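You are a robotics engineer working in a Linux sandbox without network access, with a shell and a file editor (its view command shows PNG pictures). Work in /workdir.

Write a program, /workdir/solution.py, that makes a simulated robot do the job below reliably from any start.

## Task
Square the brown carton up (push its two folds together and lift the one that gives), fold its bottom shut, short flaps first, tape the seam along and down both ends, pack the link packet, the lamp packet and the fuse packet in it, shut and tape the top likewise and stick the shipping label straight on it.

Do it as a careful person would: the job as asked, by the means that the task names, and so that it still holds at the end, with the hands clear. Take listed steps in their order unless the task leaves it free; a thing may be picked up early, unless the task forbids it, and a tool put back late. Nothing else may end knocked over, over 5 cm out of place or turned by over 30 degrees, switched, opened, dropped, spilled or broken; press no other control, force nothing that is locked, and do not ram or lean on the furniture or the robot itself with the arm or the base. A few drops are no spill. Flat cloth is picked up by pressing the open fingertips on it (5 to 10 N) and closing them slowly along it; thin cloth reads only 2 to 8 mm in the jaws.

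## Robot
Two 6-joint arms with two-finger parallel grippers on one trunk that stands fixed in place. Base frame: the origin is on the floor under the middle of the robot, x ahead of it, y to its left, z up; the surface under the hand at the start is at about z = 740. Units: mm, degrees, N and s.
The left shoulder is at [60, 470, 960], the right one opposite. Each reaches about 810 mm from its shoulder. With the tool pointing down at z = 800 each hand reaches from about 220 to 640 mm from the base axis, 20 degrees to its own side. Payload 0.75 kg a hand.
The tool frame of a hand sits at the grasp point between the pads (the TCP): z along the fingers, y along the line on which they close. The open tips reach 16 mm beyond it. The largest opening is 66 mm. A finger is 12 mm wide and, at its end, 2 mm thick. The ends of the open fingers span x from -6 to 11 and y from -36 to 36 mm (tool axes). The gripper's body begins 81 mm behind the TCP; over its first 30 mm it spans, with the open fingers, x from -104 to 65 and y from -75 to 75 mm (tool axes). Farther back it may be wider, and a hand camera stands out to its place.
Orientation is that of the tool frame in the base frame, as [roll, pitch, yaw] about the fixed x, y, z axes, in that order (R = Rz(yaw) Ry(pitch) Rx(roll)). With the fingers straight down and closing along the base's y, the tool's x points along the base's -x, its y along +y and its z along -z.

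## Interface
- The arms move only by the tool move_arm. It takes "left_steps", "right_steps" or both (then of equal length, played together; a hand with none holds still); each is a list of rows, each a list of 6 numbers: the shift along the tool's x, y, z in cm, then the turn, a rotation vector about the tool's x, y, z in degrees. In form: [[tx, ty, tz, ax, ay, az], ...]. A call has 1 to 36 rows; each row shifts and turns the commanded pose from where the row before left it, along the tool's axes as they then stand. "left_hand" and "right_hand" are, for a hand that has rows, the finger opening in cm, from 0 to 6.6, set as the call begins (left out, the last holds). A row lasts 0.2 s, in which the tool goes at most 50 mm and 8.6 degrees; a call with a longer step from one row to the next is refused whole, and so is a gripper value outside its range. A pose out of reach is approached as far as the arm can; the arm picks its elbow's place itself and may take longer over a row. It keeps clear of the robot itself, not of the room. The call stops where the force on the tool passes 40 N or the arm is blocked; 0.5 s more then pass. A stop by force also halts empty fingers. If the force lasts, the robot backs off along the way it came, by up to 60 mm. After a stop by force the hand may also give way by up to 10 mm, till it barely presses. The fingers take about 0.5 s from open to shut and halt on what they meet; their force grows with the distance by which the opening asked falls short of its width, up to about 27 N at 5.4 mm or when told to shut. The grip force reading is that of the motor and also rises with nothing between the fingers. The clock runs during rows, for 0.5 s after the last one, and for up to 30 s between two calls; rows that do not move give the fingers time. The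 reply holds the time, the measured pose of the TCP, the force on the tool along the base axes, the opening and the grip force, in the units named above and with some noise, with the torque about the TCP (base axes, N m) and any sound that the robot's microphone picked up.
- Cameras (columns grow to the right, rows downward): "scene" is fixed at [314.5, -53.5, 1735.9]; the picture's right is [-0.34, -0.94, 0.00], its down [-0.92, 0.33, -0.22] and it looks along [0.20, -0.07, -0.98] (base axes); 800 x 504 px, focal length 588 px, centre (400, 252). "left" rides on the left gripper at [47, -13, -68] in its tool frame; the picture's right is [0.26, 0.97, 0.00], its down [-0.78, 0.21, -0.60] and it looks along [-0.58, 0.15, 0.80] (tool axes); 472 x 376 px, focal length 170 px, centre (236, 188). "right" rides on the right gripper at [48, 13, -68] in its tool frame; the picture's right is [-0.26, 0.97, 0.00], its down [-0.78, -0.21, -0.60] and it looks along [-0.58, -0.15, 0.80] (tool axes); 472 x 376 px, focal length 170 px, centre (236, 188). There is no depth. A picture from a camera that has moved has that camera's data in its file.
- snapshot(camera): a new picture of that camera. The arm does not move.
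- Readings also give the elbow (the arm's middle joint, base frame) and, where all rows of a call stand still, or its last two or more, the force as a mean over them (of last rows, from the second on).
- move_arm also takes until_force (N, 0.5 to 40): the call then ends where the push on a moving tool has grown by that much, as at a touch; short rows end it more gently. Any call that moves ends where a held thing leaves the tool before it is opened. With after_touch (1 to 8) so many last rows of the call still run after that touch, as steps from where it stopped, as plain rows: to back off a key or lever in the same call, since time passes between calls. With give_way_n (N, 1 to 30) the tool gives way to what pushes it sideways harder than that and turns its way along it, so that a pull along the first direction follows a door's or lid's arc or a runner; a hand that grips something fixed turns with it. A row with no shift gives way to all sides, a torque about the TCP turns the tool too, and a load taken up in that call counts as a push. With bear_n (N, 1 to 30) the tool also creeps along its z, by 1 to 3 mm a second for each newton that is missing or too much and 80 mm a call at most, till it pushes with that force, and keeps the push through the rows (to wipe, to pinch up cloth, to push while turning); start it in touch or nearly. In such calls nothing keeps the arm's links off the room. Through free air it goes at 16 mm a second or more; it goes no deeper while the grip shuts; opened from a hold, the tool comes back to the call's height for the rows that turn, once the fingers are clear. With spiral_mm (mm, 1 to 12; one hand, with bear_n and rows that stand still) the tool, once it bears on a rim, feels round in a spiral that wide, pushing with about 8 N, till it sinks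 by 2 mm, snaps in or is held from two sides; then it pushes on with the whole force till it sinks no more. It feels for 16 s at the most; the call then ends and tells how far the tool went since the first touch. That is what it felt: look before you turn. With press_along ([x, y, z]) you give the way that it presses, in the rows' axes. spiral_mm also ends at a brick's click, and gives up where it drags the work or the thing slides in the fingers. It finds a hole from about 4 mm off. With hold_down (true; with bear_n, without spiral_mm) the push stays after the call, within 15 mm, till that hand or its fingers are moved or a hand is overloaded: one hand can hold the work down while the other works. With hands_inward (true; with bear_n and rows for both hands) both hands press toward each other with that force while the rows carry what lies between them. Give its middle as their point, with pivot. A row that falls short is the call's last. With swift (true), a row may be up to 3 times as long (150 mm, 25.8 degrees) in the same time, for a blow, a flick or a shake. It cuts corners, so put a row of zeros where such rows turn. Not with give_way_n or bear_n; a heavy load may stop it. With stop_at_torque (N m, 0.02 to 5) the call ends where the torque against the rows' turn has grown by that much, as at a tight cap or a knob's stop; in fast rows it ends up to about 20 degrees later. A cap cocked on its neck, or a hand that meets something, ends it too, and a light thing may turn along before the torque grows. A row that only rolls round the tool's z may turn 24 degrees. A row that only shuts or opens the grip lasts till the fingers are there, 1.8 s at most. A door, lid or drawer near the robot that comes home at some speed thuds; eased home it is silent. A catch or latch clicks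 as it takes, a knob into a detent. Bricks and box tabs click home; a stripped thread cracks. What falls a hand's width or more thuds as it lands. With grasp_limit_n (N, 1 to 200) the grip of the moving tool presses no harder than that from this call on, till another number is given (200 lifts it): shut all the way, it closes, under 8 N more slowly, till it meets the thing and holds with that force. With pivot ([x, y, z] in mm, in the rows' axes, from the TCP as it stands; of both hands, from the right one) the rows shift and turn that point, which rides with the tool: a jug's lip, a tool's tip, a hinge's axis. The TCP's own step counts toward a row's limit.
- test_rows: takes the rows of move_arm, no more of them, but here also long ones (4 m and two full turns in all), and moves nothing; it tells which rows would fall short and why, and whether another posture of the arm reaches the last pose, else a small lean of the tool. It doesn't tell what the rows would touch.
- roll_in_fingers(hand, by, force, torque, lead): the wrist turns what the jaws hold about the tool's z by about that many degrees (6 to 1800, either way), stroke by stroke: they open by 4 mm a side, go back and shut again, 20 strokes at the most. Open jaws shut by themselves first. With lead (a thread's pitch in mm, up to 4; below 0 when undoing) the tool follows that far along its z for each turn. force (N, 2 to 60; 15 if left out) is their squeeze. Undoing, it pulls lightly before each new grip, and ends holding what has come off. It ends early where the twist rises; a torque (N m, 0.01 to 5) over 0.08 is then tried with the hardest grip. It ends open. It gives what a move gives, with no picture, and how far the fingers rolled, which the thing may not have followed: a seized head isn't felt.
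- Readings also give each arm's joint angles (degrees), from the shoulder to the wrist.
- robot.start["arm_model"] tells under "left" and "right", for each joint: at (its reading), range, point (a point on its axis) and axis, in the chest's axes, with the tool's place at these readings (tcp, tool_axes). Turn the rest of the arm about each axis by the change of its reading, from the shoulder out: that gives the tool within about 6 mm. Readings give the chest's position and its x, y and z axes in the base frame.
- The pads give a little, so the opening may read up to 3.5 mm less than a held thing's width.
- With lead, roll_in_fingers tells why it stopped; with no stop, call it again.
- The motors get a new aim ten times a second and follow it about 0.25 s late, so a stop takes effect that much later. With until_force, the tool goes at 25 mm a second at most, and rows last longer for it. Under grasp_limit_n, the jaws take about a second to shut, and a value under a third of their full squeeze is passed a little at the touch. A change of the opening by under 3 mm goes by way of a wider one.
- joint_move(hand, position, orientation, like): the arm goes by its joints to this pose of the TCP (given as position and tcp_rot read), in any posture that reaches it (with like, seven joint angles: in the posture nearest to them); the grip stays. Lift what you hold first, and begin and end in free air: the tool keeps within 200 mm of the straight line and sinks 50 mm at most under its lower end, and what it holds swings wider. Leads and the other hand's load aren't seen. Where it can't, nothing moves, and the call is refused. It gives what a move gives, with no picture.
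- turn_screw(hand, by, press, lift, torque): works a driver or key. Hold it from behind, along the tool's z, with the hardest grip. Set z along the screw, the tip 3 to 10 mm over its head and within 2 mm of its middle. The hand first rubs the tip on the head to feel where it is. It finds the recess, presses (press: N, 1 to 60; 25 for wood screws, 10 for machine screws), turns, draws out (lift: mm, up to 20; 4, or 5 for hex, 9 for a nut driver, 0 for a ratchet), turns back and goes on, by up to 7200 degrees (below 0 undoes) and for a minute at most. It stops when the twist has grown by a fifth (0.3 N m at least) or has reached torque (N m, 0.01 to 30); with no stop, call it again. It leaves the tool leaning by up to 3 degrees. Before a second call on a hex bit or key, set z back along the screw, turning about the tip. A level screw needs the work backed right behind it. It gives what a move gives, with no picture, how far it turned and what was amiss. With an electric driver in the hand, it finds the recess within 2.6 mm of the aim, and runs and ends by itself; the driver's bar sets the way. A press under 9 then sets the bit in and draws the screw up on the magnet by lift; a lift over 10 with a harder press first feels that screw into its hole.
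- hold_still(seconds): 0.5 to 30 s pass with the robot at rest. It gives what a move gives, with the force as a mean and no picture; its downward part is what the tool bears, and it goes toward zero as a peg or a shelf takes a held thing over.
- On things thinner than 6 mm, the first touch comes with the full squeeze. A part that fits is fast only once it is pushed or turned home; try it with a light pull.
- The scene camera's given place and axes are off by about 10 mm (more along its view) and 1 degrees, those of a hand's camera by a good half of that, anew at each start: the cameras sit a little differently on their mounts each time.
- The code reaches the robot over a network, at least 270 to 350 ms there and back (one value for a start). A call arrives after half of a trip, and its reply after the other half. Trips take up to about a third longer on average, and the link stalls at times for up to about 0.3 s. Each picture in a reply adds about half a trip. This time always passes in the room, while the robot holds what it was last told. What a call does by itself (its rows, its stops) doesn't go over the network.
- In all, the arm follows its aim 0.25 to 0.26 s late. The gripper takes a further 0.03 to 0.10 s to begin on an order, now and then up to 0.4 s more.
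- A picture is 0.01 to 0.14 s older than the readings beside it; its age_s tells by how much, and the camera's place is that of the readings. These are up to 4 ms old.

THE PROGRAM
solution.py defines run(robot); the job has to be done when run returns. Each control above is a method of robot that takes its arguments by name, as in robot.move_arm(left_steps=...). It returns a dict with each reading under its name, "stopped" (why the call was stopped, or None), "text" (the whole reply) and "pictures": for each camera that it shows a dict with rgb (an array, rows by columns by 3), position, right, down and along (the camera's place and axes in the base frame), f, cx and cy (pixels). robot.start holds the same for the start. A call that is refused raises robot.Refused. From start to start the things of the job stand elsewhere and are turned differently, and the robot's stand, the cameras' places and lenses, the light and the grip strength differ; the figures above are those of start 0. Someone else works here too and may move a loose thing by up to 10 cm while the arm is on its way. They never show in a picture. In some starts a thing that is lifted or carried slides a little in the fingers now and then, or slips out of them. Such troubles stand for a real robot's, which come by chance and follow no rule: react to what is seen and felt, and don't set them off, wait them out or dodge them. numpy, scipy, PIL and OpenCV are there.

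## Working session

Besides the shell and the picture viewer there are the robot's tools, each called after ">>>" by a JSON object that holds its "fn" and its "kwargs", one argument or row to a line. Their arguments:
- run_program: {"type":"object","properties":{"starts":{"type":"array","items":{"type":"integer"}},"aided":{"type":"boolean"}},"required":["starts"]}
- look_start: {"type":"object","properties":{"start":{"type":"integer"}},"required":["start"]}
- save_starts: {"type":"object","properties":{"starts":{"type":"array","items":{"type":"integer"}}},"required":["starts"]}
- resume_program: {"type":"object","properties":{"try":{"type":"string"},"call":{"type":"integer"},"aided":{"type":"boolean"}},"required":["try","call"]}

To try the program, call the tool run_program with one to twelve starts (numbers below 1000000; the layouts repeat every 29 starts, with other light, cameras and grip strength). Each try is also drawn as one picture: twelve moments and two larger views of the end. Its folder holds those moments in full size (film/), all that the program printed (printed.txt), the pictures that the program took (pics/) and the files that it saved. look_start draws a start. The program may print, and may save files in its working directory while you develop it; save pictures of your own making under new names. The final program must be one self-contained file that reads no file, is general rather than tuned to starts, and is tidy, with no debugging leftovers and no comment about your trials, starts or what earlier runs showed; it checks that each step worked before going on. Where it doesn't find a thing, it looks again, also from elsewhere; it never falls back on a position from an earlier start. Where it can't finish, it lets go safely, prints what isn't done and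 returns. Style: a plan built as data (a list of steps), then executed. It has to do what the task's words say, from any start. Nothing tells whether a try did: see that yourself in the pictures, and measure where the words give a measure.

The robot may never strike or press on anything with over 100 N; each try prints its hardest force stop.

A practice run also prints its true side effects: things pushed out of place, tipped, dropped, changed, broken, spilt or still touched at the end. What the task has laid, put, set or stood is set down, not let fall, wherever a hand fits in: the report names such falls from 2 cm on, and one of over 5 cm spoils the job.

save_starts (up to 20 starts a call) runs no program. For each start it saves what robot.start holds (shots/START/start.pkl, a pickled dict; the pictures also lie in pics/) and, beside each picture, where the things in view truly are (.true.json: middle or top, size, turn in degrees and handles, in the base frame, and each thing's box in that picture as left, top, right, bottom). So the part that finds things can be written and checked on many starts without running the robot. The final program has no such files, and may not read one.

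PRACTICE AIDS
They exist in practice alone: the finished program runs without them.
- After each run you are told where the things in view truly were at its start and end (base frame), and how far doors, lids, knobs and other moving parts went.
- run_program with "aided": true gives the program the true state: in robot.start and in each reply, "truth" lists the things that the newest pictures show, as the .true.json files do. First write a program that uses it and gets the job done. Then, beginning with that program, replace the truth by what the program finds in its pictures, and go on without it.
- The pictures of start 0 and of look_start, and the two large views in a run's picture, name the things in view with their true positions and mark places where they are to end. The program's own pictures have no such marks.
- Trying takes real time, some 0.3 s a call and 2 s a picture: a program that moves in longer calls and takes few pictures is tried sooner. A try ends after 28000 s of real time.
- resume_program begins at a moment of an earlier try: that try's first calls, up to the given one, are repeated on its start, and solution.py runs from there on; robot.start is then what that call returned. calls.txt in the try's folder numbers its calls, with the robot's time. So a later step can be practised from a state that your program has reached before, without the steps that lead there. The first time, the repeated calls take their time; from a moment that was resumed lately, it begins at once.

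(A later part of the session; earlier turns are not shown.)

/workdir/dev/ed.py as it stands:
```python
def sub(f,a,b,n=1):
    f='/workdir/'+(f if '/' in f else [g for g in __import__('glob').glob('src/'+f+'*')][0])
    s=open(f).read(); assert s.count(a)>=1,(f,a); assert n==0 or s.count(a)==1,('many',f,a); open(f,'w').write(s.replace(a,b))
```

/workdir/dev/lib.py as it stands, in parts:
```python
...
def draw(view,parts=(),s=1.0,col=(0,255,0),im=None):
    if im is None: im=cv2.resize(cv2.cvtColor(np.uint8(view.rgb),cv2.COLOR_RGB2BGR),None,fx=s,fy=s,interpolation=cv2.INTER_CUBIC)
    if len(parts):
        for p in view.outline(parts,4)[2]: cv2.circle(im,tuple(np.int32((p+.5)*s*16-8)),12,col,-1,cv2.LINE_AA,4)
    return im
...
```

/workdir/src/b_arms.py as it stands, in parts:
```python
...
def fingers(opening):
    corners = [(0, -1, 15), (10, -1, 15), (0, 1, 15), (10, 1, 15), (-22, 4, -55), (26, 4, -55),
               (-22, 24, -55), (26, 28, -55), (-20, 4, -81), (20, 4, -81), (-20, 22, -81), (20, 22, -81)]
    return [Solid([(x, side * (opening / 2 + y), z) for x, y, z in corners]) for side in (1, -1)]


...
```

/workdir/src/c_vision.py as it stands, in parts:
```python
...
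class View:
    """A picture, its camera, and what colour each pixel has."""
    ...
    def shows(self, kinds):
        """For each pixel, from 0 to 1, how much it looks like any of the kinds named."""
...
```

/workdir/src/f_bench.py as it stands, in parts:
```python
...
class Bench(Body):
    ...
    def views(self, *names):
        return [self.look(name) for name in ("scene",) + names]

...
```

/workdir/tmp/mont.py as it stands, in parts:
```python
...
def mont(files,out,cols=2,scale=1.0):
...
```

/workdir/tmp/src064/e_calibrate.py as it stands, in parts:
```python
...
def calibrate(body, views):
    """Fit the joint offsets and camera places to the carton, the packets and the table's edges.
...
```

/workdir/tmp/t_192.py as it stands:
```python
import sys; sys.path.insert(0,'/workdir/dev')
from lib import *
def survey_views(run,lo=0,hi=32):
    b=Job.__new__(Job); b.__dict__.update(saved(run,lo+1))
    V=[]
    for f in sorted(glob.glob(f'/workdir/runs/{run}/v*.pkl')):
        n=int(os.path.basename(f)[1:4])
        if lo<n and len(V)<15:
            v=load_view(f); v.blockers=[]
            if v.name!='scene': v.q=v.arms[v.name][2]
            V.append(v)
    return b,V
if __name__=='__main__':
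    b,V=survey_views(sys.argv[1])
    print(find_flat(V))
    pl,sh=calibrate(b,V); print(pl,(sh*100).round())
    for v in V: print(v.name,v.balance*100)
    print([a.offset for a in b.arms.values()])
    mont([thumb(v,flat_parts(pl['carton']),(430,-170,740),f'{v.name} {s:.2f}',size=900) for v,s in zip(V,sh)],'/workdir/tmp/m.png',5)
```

```bash
cd /workdir && python - <<'E'
import sys; sys.path.insert(0,'dev')
from ed import sub
sub('e','''"right": arm.given_mount[:3, 0]})''','''"right": arm.given_mount[:3, 0]}, views[0].balance)''')
E
cat > tmp/t_192b.py <<'E'
import sys; sys.path.insert(0,'/workdir/tmp')
from t_192 import *
b,V0=survey_views('068_start192'); V=[]; bal={}
for v in V0:
    C=v.camera; w=View(v.name,dict(rgb=v.rgb,f=v.f,cx=v.centre[0]+.5,cy=v.centre[1]+.5,position=C[:3,3],along=C[:3,2],right=C[:3,0]),bal.get(v.name)); bal[v.name]=w.balance; w.q=v.q
    w.blockers=[(s,T) for h,(T,o,q,F) in v.arms.items() for s in fingers(66) if h==v.name][:0]; V.append(w)
pl,sh=calibrate(b,V); print(pl,(sh*100).round()); print([v.balance*100 for v in V if v.name=='left'])
L=[v for v in V if v.name=='left']
for n,f in FINDERS.items(): print(n,f(L[:1]+L[4:]),f(V[:3]))
ims=[]
for v in (L[2],L[4],L[6]):
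    ims.append(draw(v)[::-1,::-1])
    k=sum(v.shows(n)[...,None]*np.array(c) for n,c in dict(table=(255,0,0),white=(255,255,255),card=(60,100,140),tape=(0,120,0),fuse=(0,0,255),lamp=(0,255,255),link=(200,0,200)).items()); ims.append(np.uint8(k.clip(0,255))[::-1,::-1])
mont([cv2.resize(i,(354,282)) for i in ims],'/workdir/tmp/m.png',4)
E
python tmp/t_192b.py; V=1 python dev/dry.py 20 3 | cut -c1-900
```

```text
{'carton': array([ 451.6, -172.6,  -82.5]), 'link': array([465.2,  92.6, -78.1]), 'lamp': array([504. , 210.3,  74.9]), 'fuse': array([380.2, 302. , -90.5]), 'table': array([297.5, 305.5,  -0.1])} [99. 82. 51. 88. 94. 84. 87. 79. 84. 65. 68. 99. 88. 69. 76.]
[array([  4.2,   4.6, 461.4], dtype=float32), array([  5.5,   3.7, 459.3], dtype=float32), array([  3.4,   4.9, 448.5], dtype=float32), array([  3.4,   4.9, 452.5], dtype=float32), array([  3.9,   4.7, 450.2], dtype=float32), array([  3.7,   4.8, 452.5], dtype=float32), array([  3.4,   4.9, 446.6], dtype=float32)]
gun (np.float64(0.3375), array([ 589.6, -602.3,  -95.1,   90. ])) (np.float64(0.9211618257261411), array([ 584.1, -489.4,   -3. ]))
label (np.float64(0.23484848484848486), array([738.8,  29.6, -35.7])) (np.float64(0.36363636363636365), array([666.2, 144. ,   2.4]))
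link (np.float64(0.9967948717948718), array([465.3,  92.7, -78.3])) (np.float64(0.9743589743589743), array([465.5,  92.5, -78.5]))
lamp (np.float64(0.7657657657657657), array([504. , 210.3,  74.8])) (np.float64(0.6617647058823529), array([504.2, 210. ,  75.2]))
fuse (np.float64(0.4311377245508982), array([380.5, 301.5,  88.5])) (np.float64(0.734375), array([380.3, 301.9, -90.4]))
3 [343 250]   lamp l 0 [549, 198, -1]   lamp l 0 [533, 198, -1]   fuse l 0 [365, 201, -1]   lamp l 0 [437, 200, -1]   link l 0 [517, 189, -1]
  from [ 77.6  56.3  20.5 132.3 -79.4 -17.6] [] 609

  from [ 74.6  56.8  23.6 142.9 -77.4 -21.4] [] 607
 ok 318 calls 811 s cpu 45
    follow:337 lreach -7, pick_packet:183 lreach -4, pick_packet:185 lreach -1, pick_packet:186 lreach -1, pick_packet:190 lreach -6, push_folds:132 lthings -0, push_folds:135 lthings -0, overbend:153 lthings -0, catch_shorts:108 lreach -8, fold_far:126 lreach -8, fold_far:137 lreach -3, fold_near:162 lreach -4, hold_flaps:58 lreach -4, hold_flaps:63 lreach -4, make_up:469 lreach -4, lay_tape:267 rreach -12, g:146 lreach -4, g:146 rreach -12, g:146 arms -23, hold_aside:223 arms -23, hold_aside:223 lreach -3, hold_aside:224 arms -21, hold_aside:224 lreach -5, hold_aside:227 lreach -5, withdraw:473 lreach -4, withdraw:478 lreach -13, withdraw:482 lreach -10
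```

View /workdir/tmp/m.png

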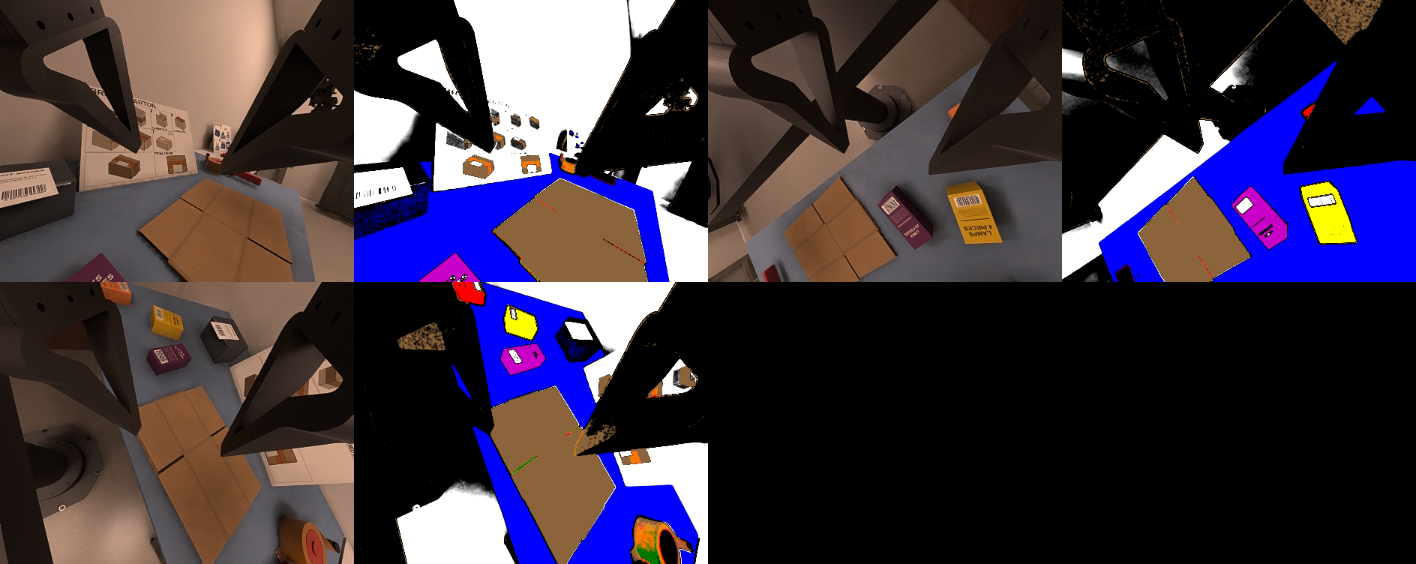

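```bash
cd /workdir; python dev/dry.py 20 18 | tail -1
```

```text
 ok 278 calls 718 s cpu 11
```

>>> {"fn": "run_program", "kwargs": {
  "starts": [192,206,177,179,193,194,195,196,197,198,201,202]
}}

```text
start 192: the program ran to its end; ended at 950 s after 508 calls; force stops 0; side effects: none; picture: runs/069_start192/film.png
truly, at the start (base frame, mm): brown carton middle [441.0, -103.0, 742.0], turned -82.0 degrees; link packet middle [463.0, 92.0, 757.0], turned -78.0 degrees; brown carton inside top [399.0, -109.0, 813.0], turned -82.0 degrees; lamp packet middle [501.0, 209.0, 759.0], turned -105.0 degrees; fuse packet middle [378.0, 301.0, 755.0], turned 89.0 degrees; shipping label middle [663.0, 144.0, 815.0], turned -87.0 degrees; brown carton left bottom flap middle [357.0, -84.0, 748.0], turned to 0.0 degrees (shut 90.0, open 0.0); brown carton front bottom flap middle [357.0, -114.0, 742.0], turned to 0.0 degrees (shut 90.0, open 0.0); brown carton back bottom flap middle [376.0, -253.0, 751.0], turned to 0.0 degrees (shut 90.0, open 0.0); brown carton left wall middle [437.0, -74.0, 748.0], turned to 2.0 degrees (shut 90.0, open 0.0); brown carton back wall middle [459.0, -242.0, 751.0], turned to 178.0 degrees (shut 90.0, open 0.0); brown carton left top flap middle [516.0, -63.0, 748.0], turned to 0.0 degrees (shut 90.0, open 0.0); brown carton front top flap middle [524.0, -92.0, 742.0], turned to 0.0 degrees (shut 90.0, open 0.0); brown carton back top flap middle [542.0, -231.0, 751.0], turned to 0.0 degrees (shut 90.0, open 0.0); label feeder middle [696.0, 145.0, 777.0], turned -87.0 degrees
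truly, at the end (base frame, mm): brown carton middle [457.0, -172.0, 790.0], turned -93.0 degrees; shipping label middle [351.0, -167.0, 840.0], turned 177.0 degrees; brown carton right wall middle [380.0, -272.0, 790.0], turned to 88.4 degrees (shut 90.0, open 0.0); brown carton right top flap middle [381.0, -236.0, 834.0], turned to 89.9 degrees (shut 90.0, open 0.0); red tape gun middle [585.0, -494.0, 769.0], turned -4.0 degrees; brown carton right bottom flap middle [381.0, -236.0, 745.0], turned to 89.7 degrees (shut 90.0, open 0.0); brown carton back top flap middle [349.0, -170.0, 838.0], turned to 90.2 degrees (shut 90.0, open 0.0); brown carton front top flap middle [421.0, -170.0, 838.0], turned to 90.1 degrees (shut 90.0, open 0.0)
truly, parts that move: brown carton left bottom flap turns from 90 (shut) to 0 (open) degrees: 0 at the start, 0 to 108 on the way, 89.7 at the end; brown carton front bottom flap turns from 90 (shut) to 0 (open) degrees: 0 at the start, 0 to 90.3 on the way, 90 at the end; brown carton back bottom flap turns from 90 (shut) to 0 (open) degrees: 0 at the start, 0 to 90.4 on the way, 90 at the end; brown carton left wall turns from 90 (shut) to 0 (open) degrees: 2 at the start, 2 to 135 on the way, 88.4 at the end; brown carton back wall turns from 90 (shut) to 0 (open) degrees: 178 at the start, 45 to 178 on the way, 91.6 at the end; brown carton left top flap turns from 90 (shut) to 0 (open) degrees: 0 at the start, 0 to 109.1 on the way, 89.9 at the end; brown carton front top flap turns from 90 (shut) to 0 (open) degrees: 0 at the start, -1.1 to 90.3 on the way, 90.1 at the end; brown carton back top flap turns from 90 (shut) to 0 (open) degrees: 0 at the start, -0.1 to 90.4 on the way, 90.2 at the end

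start 206: the program ran to its end; ended at 964 s after 518 calls; force stops 0; side effects: none; picture: runs/069_start206/film.png
truly, at the start (base frame, mm): link packet middle [482.0, 71.0, 757.0], turned 67.0 degrees; brown carton inside top [514.0, -161.0, 813.0], turned -102.0 degrees; lamp packet middle [592.0, 225.0, 759.0], turned -55.0 degrees; fuse packet middle [441.0, 210.0, 755.0], turned 119.0 degrees; shipping label middle [609.0, 62.0, 815.0], turned -98.0 degrees; brown carton back bottom flap middle [444.0, -289.0, 751.0], turned to 0.0 degrees (shut 90.0, open 0.0); brown carton front bottom flap middle [473.0, -152.0, 742.0], turned to 0.0 degrees (shut 90.0, open 0.0); brown carton left bottom flap middle [483.0, -124.0, 748.0], turned to 0.0 degrees (shut 90.0, open 0.0); brown carton back wall middle [526.0, -307.0, 751.0], turned to 178.0 degrees (shut 90.0, open 0.0); brown carton left wall middle [561.0, -140.0, 748.0], turned to 2.0 degrees (shut 90.0, open 0.0); brown carton back top flap middle [607.0, -324.0, 751.0], turned to 0.0 degrees (shut 90.0, open 0.0); label feeder middle [641.0, 58.0, 777.0], turned -98.0 degrees; brown carton left top flap middle [639.0, -157.0, 748.0], turned to 0.0 degrees (shut 90.0, open 0.0); brown carton front top flap middle [637.0, -187.0, 742.0], turned to 0.0 degrees (shut 90.0, open 0.0)
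truly, at the end (base frame, mm): brown carton middle [514.0, -160.0, 790.0], turned -91.0 degrees; link packet middle [452.0, -187.0, 764.0], turned -90.0 degrees; fuse packet middle [449.0, -162.0, 798.0], turned 90.0 degrees; shipping label middle [609.0, 62.0, 815.0], turned -98.0 degrees; red tape gun middle [586.0, -549.0, 769.0], turned 15.0 degrees; brown carton right top flap middle [441.0, -229.0, 847.0], turned to 69.1 degrees (shut 90.0, open 0.0); brown carton right wall middle [441.0, -262.0, 790.0], turned to 88.8 degrees (shut 90.0, open 0.0); brown carton back top flap middle [370.0, -161.0, 874.0], turned to -0.8 degrees (shut 90.0, open 0.0); brown carton right bottom flap middle [441.0, -227.0, 745.0], turned to 89.7 degrees (shut 90.0, open 0.0)
truly, parts that move: brown carton back bottom flap turns from 90 (shut) to 0 (open) degrees: 0 at the start, 0 to 90.4 on the way, 90 at the end; brown carton front bottom flap turns from 90 (shut) to 0 (open) degrees: 0 at the start, -4 to 90.4 on the way, 90.1 at the end; brown carton left bottom flap turns from 90 (shut) to 0 (open) degrees: 0 at the start, 0 to 116.9 on the way, 89.8 at the end; brown carton back wall turns from 90 (shut) to 0 (open) degrees: 178 at the start, 45 to 178 on the way, 91.2 at the end; brown carton left wall turns from 90 (shut) to 0 (open) degrees: 2 at the start, 2 to 135 on the way, 88.8 at the end; brown carton back top flap turns from 90 (shut) to 0 (open) degrees: 0 at the start, -0.8 to 3.5 on the way, -0.8 at the end; brown carton left top flap turns from 90 (shut) to 0 (open) degrees: 0 at the start, 0 to 115.1 on the way, 65.5 at the end; brown carton front top flap turns from 90 (shut) to 0 (open) degrees: 0 at the start, -0.6 to 3.5 on the way, 0.5 at the end

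start 177: the program ran to its end; ended at 626 s after 328 calls; force stops 0; side effects: none; picture: runs/069_start177/film.png
truly, at the start (base frame, mm): brown carton middle [555.0, -170.0, 742.0], turned -102.0 degrees; link packet middle [482.0, 71.0, 757.0], turned 67.0 degrees; brown carton inside top [514.0, -161.0, 813.0], turned -102.0 degrees; lamp packet middle [592.0, 225.0, 759.0], turned -55.0 degrees; fuse packet middle [441.0, 210.0, 755.0], turned 119.0 degrees; shipping label middle [609.0, 62.0, 815.0], turned -98.0 degrees; brown carton front bottom flap middle [473.0, -152.0, 742.0], turned to 0.0 degrees (shut 90.0, open 0.0); brown carton left bottom flap middle [483.0, -124.0, 748.0], turned to 0.0 degrees (shut 90.0, open 0.0); brown carton back bottom flap middle [444.0, -289.0, 751.0], turned to 0.0 degrees (shut 90.0, open 0.0); brown carton left wall middle [561.0, -140.0, 748.0], turned to 2.0 degrees (shut 90.0, open 0.0); brown carton back wall middle [526.0, -307.0, 751.0], turned to 178.0 degrees (shut 90.0, open 0.0); label feeder middle [641.0, 58.0, 777.0], turned -98.0 degrees; brown carton left top flap middle [639.0, -157.0, 748.0], turned to 0.0 degrees (shut 90.0, open 0.0); brown carton front top flap middle [637.0, -187.0, 742.0], turned to 0.0 degrees (shut 90.0, open 0.0); brown carton back top flap middle [607.0, -324.0, 751.0], turned to 0.0 degrees (shut 90.0, open 0.0)
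truly, at the end (base frame, mm): brown carton middle [368.0, -160.0, 859.0], turned -89.0 degrees; link packet middle [474.0, 201.0, 757.0], turned 0.0 degrees; brown carton inside top [440.0, -158.0, 901.0], turned -89.0 degrees; lamp packet middle [544.0, 200.0, 759.0], turned 0.0 degrees; fuse packet middle [367.0, 200.0, 755.0], turned -180.0 degrees; shipping label middle [609.0, 62.0, 815.0], turned -98.0 degrees; brown carton right wall middle [442.0, -262.0, 859.0], turned to 88.4 degrees (shut 90.0, open 0.0); brown carton right bottom flap middle [442.0, -228.0, 915.0], turned to 71.3 degrees (shut 90.0, open 0.0); red tape gun middle [585.0, -550.0, 769.0], turned 15.0 degrees; brown carton right top flap middle [442.0, -262.0, 779.0], turned to -0.0 degrees (shut 90.0, open 0.0); brown carton front bottom flap middle [367.0, -160.0, 943.0], turned to -1.1 degrees (shut 90.0, open 0.0); brown carton back bottom flap middle [512.0, -160.0, 943.0], turned to -1.5 degrees (shut 90.0, open 0.0)
truly, parts that move: brown carton front bottom flap turns from 90 (shut) to 0 (open) degrees: 0 at the start, -3.8 to 2 on the way, -1.1 at the end; brown carton left bottom flap turns from 90 (shut) to 0 (open) degrees: 0 at the start, 0 to 112.5 on the way, 64 at the end; brown carton back bottom flap turns from 90 (shut) to 0 (open) degrees: 0 at the start, -2.5 to 0.1 on the way, -1.5 at the end; brown carton left wall turns from 90 (shut) to 0 (open) degrees: 2 at the start, 2 to 135 on the way, 88.4 at the end; brown carton back wall turns from 90 (shut) to 0 (open) degrees: 178 at the start, 45 to 178 on the way, 91.6 at the end; brown carton left top flap turns from 90 (shut) to 0 (open) degrees: 0 at the start, 0 to 0 on the way, 0 at the end; brown carton front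 top flap turns from 90 (shut) to 0 (open) degrees: 0 at the start, -1 to 0.1 on the way, -0.2 at the end; brown carton back top flap turns from 90 (shut) to 0 (open) degrees: 0 at the start, 0 to 2 on the way, 2 at the end

start 179: the program ran to its end; ended at 1024 s after 534 calls; force stops 4, the hardest at 50 N; side effects: none; picture: runs/069_start179/film.png
truly, at the start (base frame, mm): brown carton middle [406.0, -207.0, 742.0], turned -58.0 degrees; link packet middle [562.0, -110.0, 757.0], turned 27.0 degrees; brown carton inside top [370.0, -229.0, 813.0], turned -58.0 degrees; lamp packet middle [302.0, 115.0, 759.0], turned -9.0 degrees; fuse packet middle [438.0, -8.0, 755.0], turned -60.0 degrees; shipping label middle [487.0, 144.0, 815.0], turned -93.0 degrees; brown carton front bottom flap middle [335.0, -251.0, 742.0], turned to 0.0 degrees (shut 90.0, open 0.0); brown carton back bottom flap middle [408.0, -370.0, 751.0], turned to 0.0 degrees (shut 90.0, open 0.0); brown carton left bottom flap middle [322.0, -224.0, 748.0], turned to 0.0 degrees (shut 90.0, open 0.0); brown carton back wall middle [479.0, -327.0, 751.0], turned to 178.0 degrees (shut 90.0, open 0.0); brown carton left wall middle [390.0, -182.0, 748.0], turned to 2.0 degrees (shut 90.0, open 0.0); brown carton left top flap middle [458.0, -140.0, 748.0], turned to 0.0 degrees (shut 90.0, open 0.0); brown carton front top flap middle [477.0, -163.0, 742.0], turned to 0.0 degrees (shut 90.0, open 0.0); brown carton back top flap middle [551.0, -283.0, 751.0], turned to 0.0 degrees (shut 90.0, open 0.0); red tape gun middle [450.0, -566.0, 769.0], turned 14.0 degrees; carton leaflet middle [734.0, -290.0, 873.0], turned -90.0 degrees
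truly, at the end (base frame, mm): brown carton middle [311.0, -174.0, 859.0], turned -86.0 degrees; link packet middle [400.0, 207.0, 757.0], turned 0.0 degrees; brown carton inside top [383.0, -169.0, 901.0], turned -86.0 degrees; lamp packet middle [252.0, 216.0, 759.0], turned 0.0 degrees; fuse packet middle [332.0, 216.0, 755.0], turned 0.0 degrees; shipping label middle [487.0, 144.0, 815.0], turned -93.0 degrees; red tape gun middle [382.0, -454.0, 767.0], turned 74.0 degrees; brown carton right wall middle [390.0, -273.0, 859.0], turned to 88.2 degrees (shut 90.0, open 0.0); brown carton right bottom flap middle [388.0, -237.0, 903.0], turned to 90.0 degrees (shut 90.0, open 0.0); brown carton right top flap middle [390.0, -272.0, 779.0], turned to 0.8 degrees (shut 90.0, open 0.0); label feeder middle [520.0, 142.0, 777.0], turned -93.0 degrees; brown carton front bottom flap middle [347.0, -172.0, 907.0], turned to 90.3 degrees (shut 90.0, open 0.0); brown carton back bottom flap middle [419.0, -171.0, 907.0], turned to 90.2 degrees (shut 90.0, open 0.0); brown carton back wall middle [455.0, -168.0, 859.0], turned to 91.8 degrees (shut 90.0, open 0.0)
truly, parts that move: brown carton front bottom flap turns from 90 (shut) to 0 (open) degrees: 0 at the start, 0 to 90.3 on the way, 90.3 at the end; brown carton back bottom flap turns from 90 (shut) to 0 (open) degrees: 0 at the start, 0 to 90.3 on the way, 90.2 at the end; brown carton left bottom flap turns from 90 (shut) to 0 (open) degrees: 0 at the start, 0 to 111.5 on the way, 89.9 at the end; brown carton back wall turns from 90 (shut) to 0 (open) degrees: 178 at the start, 45 to 178 on the way, 91.8 at the end; brown carton left wall turns from 90 (shut) to 0 (open) degrees: 2 at the start, 2 to 135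 on the way, 88.2 at the end; brown carton left top flap turns from 90 (shut) to 0 (open) degrees: 0 at the start, 0 to 0 on the way, 0 at the end; brown carton front top flap turns from 90 (shut) to 0 (open) degrees: 0 at the start, -7 to 2.4 on the way, -1.2 at the end; brown carton back top flap turns from 90 (shut) to 0 (open) degrees: 0 at the start, -0.5 to 7.8 on the way, 1 at the end

start 193: the program ran to its end; ended at 1031 s after 549 calls; force stops 0; side effects: none; picture: runs/069_start193/film.png
truly, at the start (base frame, mm): link packet middle [476.0, 112.0, 757.0], turned -10.0 degrees; brown carton inside top [464.0, -153.0, 813.0], turned -77.0 degrees; lamp packet middle [388.0, 168.0, 759.0], turned -162.0 degrees; fuse packet middle [352.0, 30.0, 755.0], turned 7.0 degrees; shipping label middle [616.0, 117.0, 815.0], turned -60.0 degrees; brown carton left bottom flap middle [421.0, -132.0, 748.0], turned to 0.0 degrees (shut 90.0, open 0.0); brown carton front bottom flap middle [424.0, -162.0, 742.0], turned to 0.0 degrees (shut 90.0, open 0.0); brown carton left wall middle [499.0, -114.0, 748.0], turned to 2.0 degrees (shut 90.0, open 0.0); brown carton back bottom flap middle [454.0, -298.0, 751.0], turned to 0.0 degrees (shut 90.0, open 0.0); brown carton back wall middle [536.0, -280.0, 751.0], turned to 178.0 degrees (shut 90.0, open 0.0); brown carton left top flap middle [577.0, -97.0, 748.0], turned to 0.0 degrees (shut 90.0, open 0.0); brown carton front top flap middle [587.0, -125.0, 742.0], turned to 0.0 degrees (shut 90.0, open 0.0); brown carton back top flap middle [618.0, -262.0, 751.0], turned to 0.0 degrees (shut 90.0, open 0.0)
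truly, at the end (base frame, mm): brown carton middle [466.0, -161.0, 790.0], turned -79.0 degrees; shipping label middle [362.0, -180.0, 840.0], turned -169.0 degrees; red tape gun middle [546.0, -517.0, 769.0], turned 8.0 degrees; brown carton right wall middle [414.0, -274.0, 790.0], turned to 90.2 degrees (shut 90.0, open 0.0); brown carton right top flap middle [408.0, -239.0, 834.0], turned to 89.8 degrees (shut 90.0, open 0.0); brown carton back top flap middle [360.0, -180.0, 838.0], turned to 90.2 degrees (shut 90.0, open 0.0); brown carton back wall middle [325.0, -186.0, 790.0], turned to 89.8 degrees (shut 90.0, open 0.0); brown carton front top flap middle [431.0, -167.0, 838.0], turned to 90.2 degrees (shut 90.0, open 0.0)
truly, parts that move: brown carton left bottom flap turns from 90 (shut) to 0 (open) degrees: 0 at the start, 0 to 112.6 on the way, 89.7 at the end; brown carton front bottom flap turns from 90 (shut) to 0 (open) degrees: 0 at the start, 0 to 90.4 on the way, 90 at the end; brown carton left wall turns from 90 (shut) to 0 (open) degrees: 2 at the start, 2 to 135 on the way, 90.2 at the end; brown carton back bottom flap turns from 90 (shut) to 0 (open) degrees: 0 at the start, 0 to 90.3 on the way, 90 at the end; brown carton back wall turns from 90 (shut) to 0 (open) degrees: 178 at the start, 45 to 178 on the way, 89.8 at the end; brown carton left top flap turns from 90 (shut) to 0 (open) degrees: 0 at the start, 0 to 113.6 on the way, 89.8 at the end; brown carton front top flap turns from 90 (shut) to 0 (open) degrees: 0 at the start, -2.1 to 90.3 on the way, 90.2 at the end; brown carton back top flap turns from 90 (shut) to 0 (open) degrees: 0 at the start, -0.2 to 90.4 on the way, 90.2 at the end

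start 194: the program ran to its end; ended at 1053 s after 564 calls; force stops 0; side effects: none; picture: runs/069_start194/film.png
truly, at the start (base frame, mm): link packet middle [342.0, 84.0, 757.0], turned -176.0 degrees; brown carton inside top [475.0, -189.0, 813.0], turned -99.0 degrees; lamp packet middle [484.0, 6.0, 759.0], turned -21.0 degrees; fuse packet middle [495.0, 175.0, 755.0], turned -140.0 degrees; shipping label middle [623.0, 40.0, 815.0], turned -90.0 degrees; brown carton back bottom flap middle [412.0, -320.0, 751.0], turned to 0.0 degrees (shut 90.0, open 0.0); brown carton front bottom flap middle [434.0, -182.0, 742.0], turned to 0.0 degrees (shut 90.0, open 0.0); brown carton left bottom flap middle [443.0, -153.0, 748.0], turned to 0.0 degrees (shut 90.0, open 0.0); brown carton back wall middle [494.0, -334.0, 751.0], turned to 178.0 degrees (shut 90.0, open 0.0); brown carton left wall middle [522.0, -166.0, 748.0], turned to 2.0 degrees (shut 90.0, open 0.0); brown carton back top flap middle [577.0, -347.0, 751.0], turned to 0.0 degrees (shut 90.0, open 0.0); brown carton left top flap middle [601.0, -179.0, 748.0], turned to 0.0 degrees (shut 90.0, open 0.0); brown carton front top flap middle [600.0, -209.0, 742.0], turned to 0.0 degrees (shut 90.0, open 0.0); label feeder middle [656.0, 40.0, 777.0], turned -90.0 degrees
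truly, at the end (base frame, mm): brown carton middle [454.0, -181.0, 790.0], turned -94.0 degrees; shipping label middle [345.0, -172.0, 840.0], turned 176.0 degrees; red tape gun middle [518.0, -552.0, 769.0], turned 12.0 degrees; brown carton right wall middle [375.0, -279.0, 790.0], turned to 88.9 degrees (shut 90.0, open 0.0); brown carton right top flap middle [377.0, -244.0, 834.0], turned to 89.9 degrees (shut 90.0, open 0.0); brown carton back top flap middle [346.0, -176.0, 838.0], turned to 90.2 degrees (shut 90.0, open 0.0); brown carton front top flap middle [418.0, -179.0, 838.0], turned to 90.1 degrees (shut 90.0, open 0.0)
truly, parts that move: brown carton back bottom flap turns from 90 (shut) to 0 (open) degrees: 0 at the start, -0.1 to 90.3 on the way, 89.8 at the end; brown carton front bottom flap turns from 90 (shut) to 0 (open) degrees: 0 at the start, -0.7 to 90.3 on the way, 90 at the end; brown carton left bottom flap turns from 90 (shut) to 0 (open) degrees: 0 at the start, 0 to 109.1 on the way, 89.7 at the end; brown carton back wall turns from 90 (shut) to 0 (open) degrees: 178 at the start, 45 to 178 on the way, 91.1 at the end; brown carton left wall turns from 90 (shut) to 0 (open) degrees: 2 at the start, 2 to 135 on the way, 88.9 at the end; brown carton back top flap turns from 90 (shut) to 0 (open) degrees: 0 at the start, -1.2 to 90.4 on the way, 90.2 at the end; brown carton left top flap turns from 90 (shut) to 0 (open) degrees: 0 at the start, 0 to 108.8 on the way, 89.9 at the end; brown carton front top flap turns from 90 (shut) to 0 (open) degrees: 0 at the start, -1.8 to 90.3 on the way, 90.1 at the end

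start 195: the program ran to its end; ended at 1044 s after 575 calls; force stops 0; side effects: none; picture: runs/069_start195/film.png
truly, at the start (base frame, mm): brown carton middle [433.0, -138.0, 742.0], turned -51.0 degrees; link packet middle [396.0, 85.0, 757.0], turned 96.0 degrees; brown carton inside top [400.0, -164.0, 813.0], turned -51.0 degrees; lamp packet middle [525.0, 172.0, 759.0], turned -30.0 degrees; fuse packet middle [518.0, 48.0, 755.0], turned -107.0 degrees; shipping label middle [641.0, 190.0, 815.0], turned -70.0 degrees; brown carton left bottom flap middle [352.0, -165.0, 748.0], turned to 0.0 degrees (shut 90.0, open 0.0); brown carton front bottom flap middle [368.0, -191.0, 742.0], turned to 0.0 degrees (shut 90.0, open 0.0); brown carton left wall middle [414.0, -114.0, 748.0], turned to 2.0 degrees (shut 90.0, open 0.0); brown carton left top flap middle [475.0, -64.0, 748.0], turned to 0.0 degrees (shut 90.0, open 0.0); brown carton back bottom flap middle [457.0, -299.0, 751.0], turned to 0.0 degrees (shut 90.0, open 0.0); brown carton front top flap middle [498.0, -84.0, 742.0], turned to 0.0 degrees (shut 90.0, open 0.0); brown carton back wall middle [521.0, -246.0, 751.0], turned to 178.0 degrees (shut 90.0, open 0.0); brown carton back top flap middle [586.0, -193.0, 751.0], turned to 0.0 degrees (shut 90.0, open 0.0); label feeder middle [672.0, 201.0, 777.0], turned -70.0 degrees
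truly, at the end (base frame, mm): brown carton middle [462.0, -169.0, 790.0], turned -93.0 degrees; shipping label middle [357.0, -162.0, 840.0], turned 177.0 degrees; red tape gun middle [551.0, -442.0, 769.0], turned 14.0 degrees; brown carton right wall middle [385.0, -269.0, 790.0], turned to 88.9 degrees (shut 90.0, open 0.0); brown carton right top flap middle [386.0, -233.0, 834.0], turned to 89.9 degrees (shut 90.0, open 0.0); brown carton back top flap middle [354.0, -167.0, 838.0], turned to 90.2 degrees (shut 90.0, open 0.0); brown carton front top flap middle [426.0, -168.0, 838.0], turned to 90.1 degrees (shut 90.0, open 0.0)
truly, parts that move: brown carton left bottom flap turns from 90 (shut) to 0 (open) degrees: 0 at the start, 0 to 107.4 on the way, 89.7 at the end; brown carton front bottom flap turns from 90 (shut) to 0 (open) degrees: 0 at the start, 0 to 90.4 on the way, 90 at the end; brown carton left wall turns from 90 (shut) to 0 (open) degrees: 2 at the start, 2 to 135 on the way, 88.9 at the end; brown carton left top flap turns from 90 (shut) to 0 (open) degrees: 0 at the start, 0 to 109.5 on the way, 89.9 at the end; brown carton back bottom flap turns from 90 (shut) to 0 (open) degrees: 0 at the start, 0 to 90.4 on the way, 90 at the end; brown carton front top flap turns from 90 (shut) to 0 (open) degrees: 0 at the start, -1.2 to 90.3 on the way, 90.1 at the end; brown carton back wall turns from 90 (shut) to 0 (open) degrees: 178 at the start, 45 to 178 on the way, 91.1 at the end; brown carton back top flap turns from 90 (shut) to 0 (open) degrees: 0 at the start, -1.1 to 90.4 on the way, 90.2 at the end

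start 196: the program ran to its end; ended at 1002 s after 527 calls; force stops 0; side effects: none; picture: runs/069_start196/film.png
truly, at the start (base frame, mm): brown carton middle [420.0, -140.0, 742.0], turned -90.0 degrees; link packet middle [451.0, 225.0, 757.0], turned 163.0 degrees; brown carton inside top [378.0, -140.0, 813.0], turned -90.0 degrees; lamp packet middle [363.0, 22.0, 759.0], turned -101.0 degrees; fuse packet middle [330.0, 195.0, 755.0], turned 158.0 degrees; shipping label middle [573.0, 90.0, 815.0], turned -90.0 degrees; brown carton back bottom flap middle [336.0, -280.0, 751.0], turned to 0.0 degrees (shut 90.0, open 0.0); brown carton back wall middle [420.0, -280.0, 751.0], turned to 178.0 degrees (shut 90.0, open 0.0); brown carton front bottom flap middle [336.0, -140.0, 742.0], turned to 0.0 degrees (shut 90.0, open 0.0); brown carton left bottom flap middle [340.0, -110.0, 748.0], turned to 0.0 degrees (shut 90.0, open 0.0); brown carton left wall middle [420.0, -110.0, 748.0], turned to 2.0 degrees (shut 90.0, open 0.0); label feeder middle [606.0, 90.0, 777.0], turned -90.0 degrees; brown carton back top flap middle [504.0, -280.0, 751.0], turned to 0.0 degrees (shut 90.0, open 0.0); brown carton front top flap middle [504.0, -140.0, 742.0], turned to 0.0 degrees (shut 90.0, open 0.0); brown carton left top flap middle [500.0, -110.0, 748.0], turned to 0.0 degrees (shut 90.0, open 0.0); red tape gun middle [464.0, -506.0, 769.0], turned 10.0 degrees
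truly, at the end (base frame, mm): brown carton middle [437.0, -188.0, 790.0], turned -96.0 degrees; shipping label middle [328.0, -177.0, 840.0], turned 175.0 degrees; red tape gun middle [462.0, -505.0, 769.0], turned 10.0 degrees; brown carton right wall middle [355.0, -284.0, 790.0], turned to 88.6 degrees (shut 90.0, open 0.0); brown carton right top flap middle [358.0, -248.0, 834.0], turned to 89.9 degrees (shut 90.0, open 0.0); brown carton back top flap middle [329.0, -180.0, 838.0], turned to 90.2 degrees (shut 90.0, open 0.0); brown carton front top flap middle [401.0, -184.0, 838.0], turned to 90.0 degrees (shut 90.0, open 0.0)
truly, parts that move: brown carton back bottom flap turns from 90 (shut) to 0 (open) degrees: 0 at the start, 0 to 90.3 on the way, 90 at the end; brown carton back wall turns from 90 (shut) to 0 (open) degrees: 178 at the start, 45 to 178 on the way, 91.4 at the end; brown carton front bottom flap turns from 90 (shut) to 0 (open) degrees: 0 at the start, 0 to 90.4 on the way, 90 at the end; brown carton left bottom flap turns from 90 (shut) to 0 (open) degrees: 0 at the start, 0 to 108.2 on the way, 89.7 at the end; brown carton left wall turns from 90 (shut) to 0 (open) degrees: 2 at the start, 2 to 135 on the way, 88.6 at the end; brown carton back top flap turns from 90 (shut) to 0 (open) degrees: 0 at the start, -0.3 to 90.4 on the way, 90.2 at the end; brown carton front top flap turns from 90 (shut) to 0 (open) degrees: 0 at the start, -1.3 to 90.3 on the way, 90 at the end; brown carton left top flap turns from 90 (shut) to 0 (open) degrees: 0 at the start, 0 to 109.8 on the way, 89.9 at the end

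start 197: the program ran to its end; ended at 1005 s after 544 calls; force stops 0; side effects: none; picture: runs/069_start197/film.png
truly, at the start (base frame, mm): brown carton middle [432.0, -183.0, 742.0], turned -71.0 degrees; link packet middle [446.0, 30.0, 757.0], turned -69.0 degrees; brown carton inside top [392.0, -197.0, 813.0], turned -71.0 degrees; lamp packet middle [430.0, 145.0, 759.0], turned 128.0 degrees; fuse packet middle [311.0, 109.0, 755.0], turned -172.0 degrees; shipping label middle [557.0, 67.0, 815.0], turned -97.0 degrees; brown carton back bottom flap middle [400.0, -343.0, 751.0], turned to 0.0 degrees (shut 90.0, open 0.0); brown carton back wall middle [479.0, -315.0, 751.0], turned to 178.0 degrees (shut 90.0, open 0.0); brown carton back top flap middle [558.0, -288.0, 751.0], turned to 0.0 degrees (shut 90.0, open 0.0); brown carton front bottom flap middle [353.0, -211.0, 742.0], turned to 0.0 degrees (shut 90.0, open 0.0); brown carton left bottom flap middle [347.0, -182.0, 748.0], turned to 0.0 degrees (shut 90.0, open 0.0); brown carton left wall middle [422.0, -155.0, 748.0], turned to 2.0 degrees (shut 90.0, open 0.0); brown carton front top flap middle [511.0, -156.0, 742.0], turned to 0.0 degrees (shut 90.0, open 0.0); brown carton left top flap middle [498.0, -128.0, 748.0], turned to 0.0 degrees (shut 90.0, open 0.0); red tape gun middle [535.0, -538.0, 769.0], turned -1.0 degrees; label feeder middle [590.0, 62.0, 777.0], turned -97.0 degrees
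truly, at the end (base frame, mm): brown carton middle [448.0, -178.0, 790.0], turned -93.0 degrees; shipping label middle [340.0, -173.0, 840.0], turned 177.0 degrees; red tape gun middle [537.0, -537.0, 769.0], turned 0.0 degrees; brown carton right wall middle [371.0, -278.0, 790.0], turned to 87.9 degrees (shut 90.0, open 0.0); brown carton right top flap middle [372.0, -243.0, 834.0], turned to 89.9 degrees (shut 90.0, open 0.0); brown carton back top flap middle [340.0, -177.0, 838.0], turned to 90.2 degrees (shut 90.0, open 0.0); brown carton front top flap middle [412.0, -176.0, 838.0], turned to 90.1 degrees (shut 90.0, open 0.0)
truly, parts that move: brown carton back bottom flap turns from 90 (shut) to 0 (open) degrees: 0 at the start, 0 to 90.3 on the way, 90 at the end; brown carton back wall turns from 90 (shut) to 0 (open) degrees: 178 at the start, 45 to 178 on the way, 92.1 at the end; brown carton back top flap turns from 90 (shut) to 0 (open) degrees: 0 at the start, -0.1 to 90.4 on the way, 90.2 at the end; brown carton front bottom flap turns from 90 (shut) to 0 (open) degrees: 0 at the start, 0 to 90.3 on the way, 90 at the end; brown carton left bottom flap turns from 90 (shut) to 0 (open) degrees: 0 at the start, 0 to 105.6 on the way, 89.7 at the end; brown carton left wall turns from 90 (shut) to 0 (open) degrees: 2 at the start, 2 to 135 on the way, 87.9 at the end; brown carton front top flap turns from 90 (shut) to 0 (open) degrees: 0 at the start, -1.6 to 90.3 on the way, 90.1 at the end; brown carton left top flap turns from 90 (shut) to 0 (open) degrees: 0 at the start, 0 to 107.7 on the way, 89.9 at the end

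start 198: the program ran to its end; ended at 1010 s after 563 calls; force stops 0; side effects: none; picture: runs/069_start198/film.png
truly, at the start (base frame, mm): brown carton middle [367.0, -178.0, 742.0], turned -74.0 degrees; link packet middle [395.0, 57.0, 757.0], turned 125.0 degrees; brown carton inside top [327.0, -190.0, 813.0], turned -74.0 degrees; lamp packet middle [438.0, 197.0, 759.0], turned 166.0 degrees; fuse packet middle [334.0, 222.0, 755.0], turned 162.0 degrees; shipping label middle [558.0, 62.0, 815.0], turned -119.0 degrees; brown carton back top flap middle [487.0, -288.0, 751.0], turned to 0.0 degrees (shut 90.0, open 0.0); brown carton back wall middle [407.0, -312.0, 751.0], turned to 178.0 degrees (shut 90.0, open 0.0); brown carton front top flap middle [448.0, -154.0, 742.0], turned to 0.0 degrees (shut 90.0, open 0.0); brown carton left top flap middle [436.0, -126.0, 748.0], turned to 0.0 degrees (shut 90.0, open 0.0); brown carton back bottom flap middle [326.0, -336.0, 751.0], turned to 0.0 degrees (shut 90.0, open 0.0); brown carton left wall middle [359.0, -149.0, 748.0], turned to 2.0 degrees (shut 90.0, open 0.0); brown carton front bottom flap middle [287.0, -201.0, 742.0], turned to 0.0 degrees (shut 90.0, open 0.0); brown carton left bottom flap middle [282.0, -171.0, 748.0], turned to 0.0 degrees (shut 90.0, open 0.0); label feeder middle [587.0, 46.0, 777.0], turned -119.0 degrees; red tape gun middle [504.0, -531.0, 769.0], turned 12.0 degrees
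truly, at the end (base frame, mm): brown carton middle [442.0, -176.0, 790.0], turned -93.0 degrees; shipping label middle [335.0, -169.0, 840.0], turned 178.0 degrees; red tape gun middle [503.0, -527.0, 769.0], turned 13.0 degrees; brown carton right wall middle [365.0, -276.0, 790.0], turned to 88.9 degrees (shut 90.0, open 0.0); brown carton right top flap middle [366.0, -240.0, 834.0], turned to 89.9 degrees (shut 90.0, open 0.0); brown carton back top flap middle [334.0, -174.0, 838.0], turned to 90.2 degrees (shut 90.0, open 0.0); brown carton front top flap middle [406.0, -174.0, 838.0], turned to 89.9 degrees (shut 90.0, open 0.0)
truly, parts that move: brown carton back top flap turns from 90 (shut) to 0 (open) degrees: 0 at the start, -0.2 to 90.3 on the way, 90.2 at the end; brown carton back wall turns from 90 (shut) to 0 (open) degrees: 178 at the start, 45 to 178 on the way, 91.1 at the end; brown carton front top flap turns from 90 (shut) to 0 (open) degrees: 0 at the start, -1.1 to 90.4 on the way, 89.9 at the end; brown carton left top flap turns from 90 (shut) to 0 (open) degrees: 0 at the start, 0 to 110.9 on the way, 89.9 at the end; brown carton back bottom flap turns from 90 (shut) to 0 (open) degrees: 0 at the start, 0 to 90.3 on the way, 90 at the end; brown carton left wall turns from 90 (shut) to 0 (open) degrees: 2 at the start, 2 to 135 on the way, 88.8 at the end; brown carton front bottom flap turns from 90 (shut) to 0 (open) degrees: 0 at the start, -0.1 to 90.3 on the way, 90 at the end; brown carton left bottom flap turns from 90 (shut) to 0 (open) degrees: 0 at the start, 0 to 111.9 on the way, 89.7 at the end

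start 201: the program ran to its end; ended at 986 s after 524 calls; force stops 0; side effects: none; picture: runs/069_start201/film.png
truly, at the start (base frame, mm): brown carton middle [421.0, -204.0, 742.0], turned -61.0 degrees; link packet middle [416.0, 2.0, 757.0], turned 71.0 degrees; brown carton inside top [384.0, -224.0, 813.0], turned -61.0 degrees; lamp packet middle [320.0, 222.0, 759.0], turned 94.0 degrees; fuse packet middle [442.0, 118.0, 755.0], turned 78.0 degrees; shipping label middle [569.0, 126.0, 815.0], turned -124.0 degrees; brown carton left bottom flap middle [336.0, -215.0, 748.0], turned to 0.0 degrees (shut 90.0, open 0.0); brown carton front bottom flap middle [347.0, -244.0, 742.0], turned to 0.0 degrees (shut 90.0, open 0.0); brown carton left wall middle [407.0, -177.0, 748.0], turned to 2.0 degrees (shut 90.0, open 0.0); label feeder middle [596.0, 107.0, 777.0], turned -124.0 degrees; brown carton back bottom flap middle [414.0, -366.0, 751.0], turned to 0.0 degrees (shut 90.0, open 0.0); brown carton left top flap middle [477.0, -139.0, 748.0], turned to 0.0 degrees (shut 90.0, open 0.0); brown carton back wall middle [488.0, -326.0, 751.0], turned to 178.0 degrees (shut 90.0, open 0.0); brown carton front top flap middle [495.0, -163.0, 742.0], turned to 0.0 degrees (shut 90.0, open 0.0); brown carton back top flap middle [562.0, -286.0, 751.0], turned to 0.0 degrees (shut 90.0, open 0.0); red tape gun middle [487.0, -519.0, 769.0], turned 4.0 degrees
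truly, at the end (base frame, mm): brown carton middle [442.0, -183.0, 790.0], turned -95.0 degrees; shipping label middle [336.0, -175.0, 840.0], turned 175.0 degrees; red tape gun middle [492.0, -520.0, 769.0], turned 4.0 degrees; brown carton right wall middle [361.0, -281.0, 790.0], turned to 88.1 degrees (shut 90.0, open 0.0); brown carton right top flap middle [363.0, -245.0, 834.0], turned to 89.9 degrees (shut 90.0, open 0.0); brown carton back top flap middle [334.0, -179.0, 838.0], turned to 90.3 degrees (shut 90.0, open 0.0); brown carton front top flap middle [406.0, -180.0, 838.0], turned to 89.8 degrees (shut 90.0, open 0.0)
truly, parts that move: brown carton left bottom flap turns from 90 (shut) to 0 (open) degrees: 0 at the start, 0 to 113 on the way, 89.7 at the end; brown carton front bottom flap turns from 90 (shut) to 0 (open) degrees: 0 at the start, 0 to 90.4 on the way, 90 at the end; brown carton left wall turns from 90 (shut) to 0 (open) degrees: 2 at the start, 2 to 135 on the way, 88.1 at the end; brown carton back bottom flap turns from 90 (shut) to 0 (open) degrees: 0 at the start, 0 to 90.3 on the way, 90 at the end; brown carton left top flap turns from 90 (shut) to 0 (open) degrees: 0 at the start, 0 to 110.2 on the way, 89.9 at the end; brown carton back wall turns from 90 (shut) to 0 (open) degrees: 178 at the start, 45 to 178 on the way, 91.9 at the end; brown carton front top flap turns from 90 (shut) to 0 (open) degrees: 0 at the start, -1.5 to 90.3 on the way, 89.8 at the end; brown carton back top flap turns from 90 (shut) to 0 (open) degrees: 0 at the start, -0.1 to 90.3 on the way, 90.3 at the end

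start 202: the program ran to its end; ended at 941 s after 523 calls; force stops 0; side effects: ks fuse on the floor; ks fuse was dropped, not set down; picture: runs/069_start202/film.png
truly, at the start (base frame, mm): brown carton middle [440.0, -186.0, 742.0], turned -73.0 degrees; link packet middle [378.0, 151.0, 757.0], turned -91.0 degrees; brown carton inside top [400.0, -198.0, 813.0], turned -73.0 degrees; lamp packet middle [538.0, 14.0, 759.0], turned -32.0 degrees; fuse packet middle [422.0, -12.0, 755.0], turned 89.0 degrees; shipping label middle [500.0, 157.0, 815.0], turned -69.0 degrees; brown carton left wall middle [431.0, -157.0, 748.0], turned to 2.0 degrees (shut 90.0, open 0.0); brown carton left bottom flap middle [355.0, -180.0, 748.0], turned to 0.0 degrees (shut 90.0, open 0.0); brown carton front bottom flap middle [360.0, -210.0, 742.0], turned to 0.0 degrees (shut 90.0, open 0.0); brown carton back wall middle [482.0, -319.0, 751.0], turned to 178.0 degrees (shut 90.0, open 0.0); brown carton back bottom flap middle [401.0, -344.0, 751.0], turned to 0.0 degrees (shut 90.0, open 0.0); brown carton left top flap middle [508.0, -133.0, 748.0], turned to 0.0 degrees (shut 90.0, open 0.0); brown carton front top flap middle [520.0, -161.0, 742.0], turned to 0.0 degrees (shut 90.0, open 0.0); brown carton back top flap middle [562.0, -294.0, 751.0], turned to 0.0 degrees (shut 90.0, open 0.0); label feeder middle [531.0, 169.0, 777.0], turned -69.0 degrees; red tape gun middle [510.0, -513.0, 769.0], turned 17.0 degrees
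truly, at the end (base frame, mm): brown carton middle [423.0, -3.0, 790.0], turned -93.0 degrees; link packet middle [354.0, -30.0, 764.0], turned -91.0 degrees; brown carton inside top [351.0, 1.0, 748.0], turned -93.0 degrees; lamp packet middle [360.0, 24.0, 766.0], turned 89.0 degrees; fuse packet middle [217.0, 292.0, 15.0], turned 58.0 degrees; shipping label middle [500.0, 157.0, 815.0], turned -69.0 degrees; brown carton left top flap middle [356.0, 99.0, 870.0], turned to 0.1 degrees (shut 90.0, open 0.0); red tape gun middle [512.0, -508.0, 769.0], turned 18.0 degrees; brown carton left wall middle [356.0, 99.0, 790.0], turned to 87.3 degrees (shut 90.0, open 0.0); label feeder middle [531.0, 169.0, 777.0], turned -69.0 degrees; brown carton back top flap middle [280.0, -2.0, 874.0], turned to 0.6 degrees (shut 90.0, open 0.0); brown carton left bottom flap middle [356.0, 64.0, 746.0], turned to 89.8 degrees (shut 90.0, open 0.0); brown carton front top flap middle [423.0, -3.0, 874.0], turned to 0.6 degrees (shut 90.0, open 0.0); brown carton back wall middle [279.0, -2.0, 790.0], turned to 92.7 degrees (shut 90.0, open 0.0)
truly, parts that move: brown carton left wall turns from 90 (shut) to 0 (open) degrees: 2 at the start, 2 to 135 on the way, 87.3 at the end; brown carton left bottom flap turns from 90 (shut) to 0 (open) degrees: 0 at the start, 0 to 108.5 on the way, 89.8 at the end; brown carton front bottom flap turns from 90 (shut) to 0 (open) degrees: 0 at the start, 0 to 90.4 on the way, 90.1 at the end; brown carton back wall turns from 90 (shut) to 0 (open) degrees: 178 at the start, 45 to 178 on the way, 92.7 at the end; brown carton back bottom flap turns from 90 (shut) to 0 (open) degrees: 0 at the start, 0 to 90.3 on the way, 89.9 at the end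; brown carton left top flap turns from 90 (shut) to 0 (open) degrees: 0 at the start, 0 to 0.2 on the way, 0.1 at the end; brown carton front top flap turns from 90 (shut) to 0 (open) degrees: 0 at the start, -1.1 to 2.2 on the way, 0.6 at the end; brown carton back top flap turns from 90 (shut) to 0 (open) degrees: 0 at the start, -0.8 to 1.7 on the way, 0.6 at the end
```

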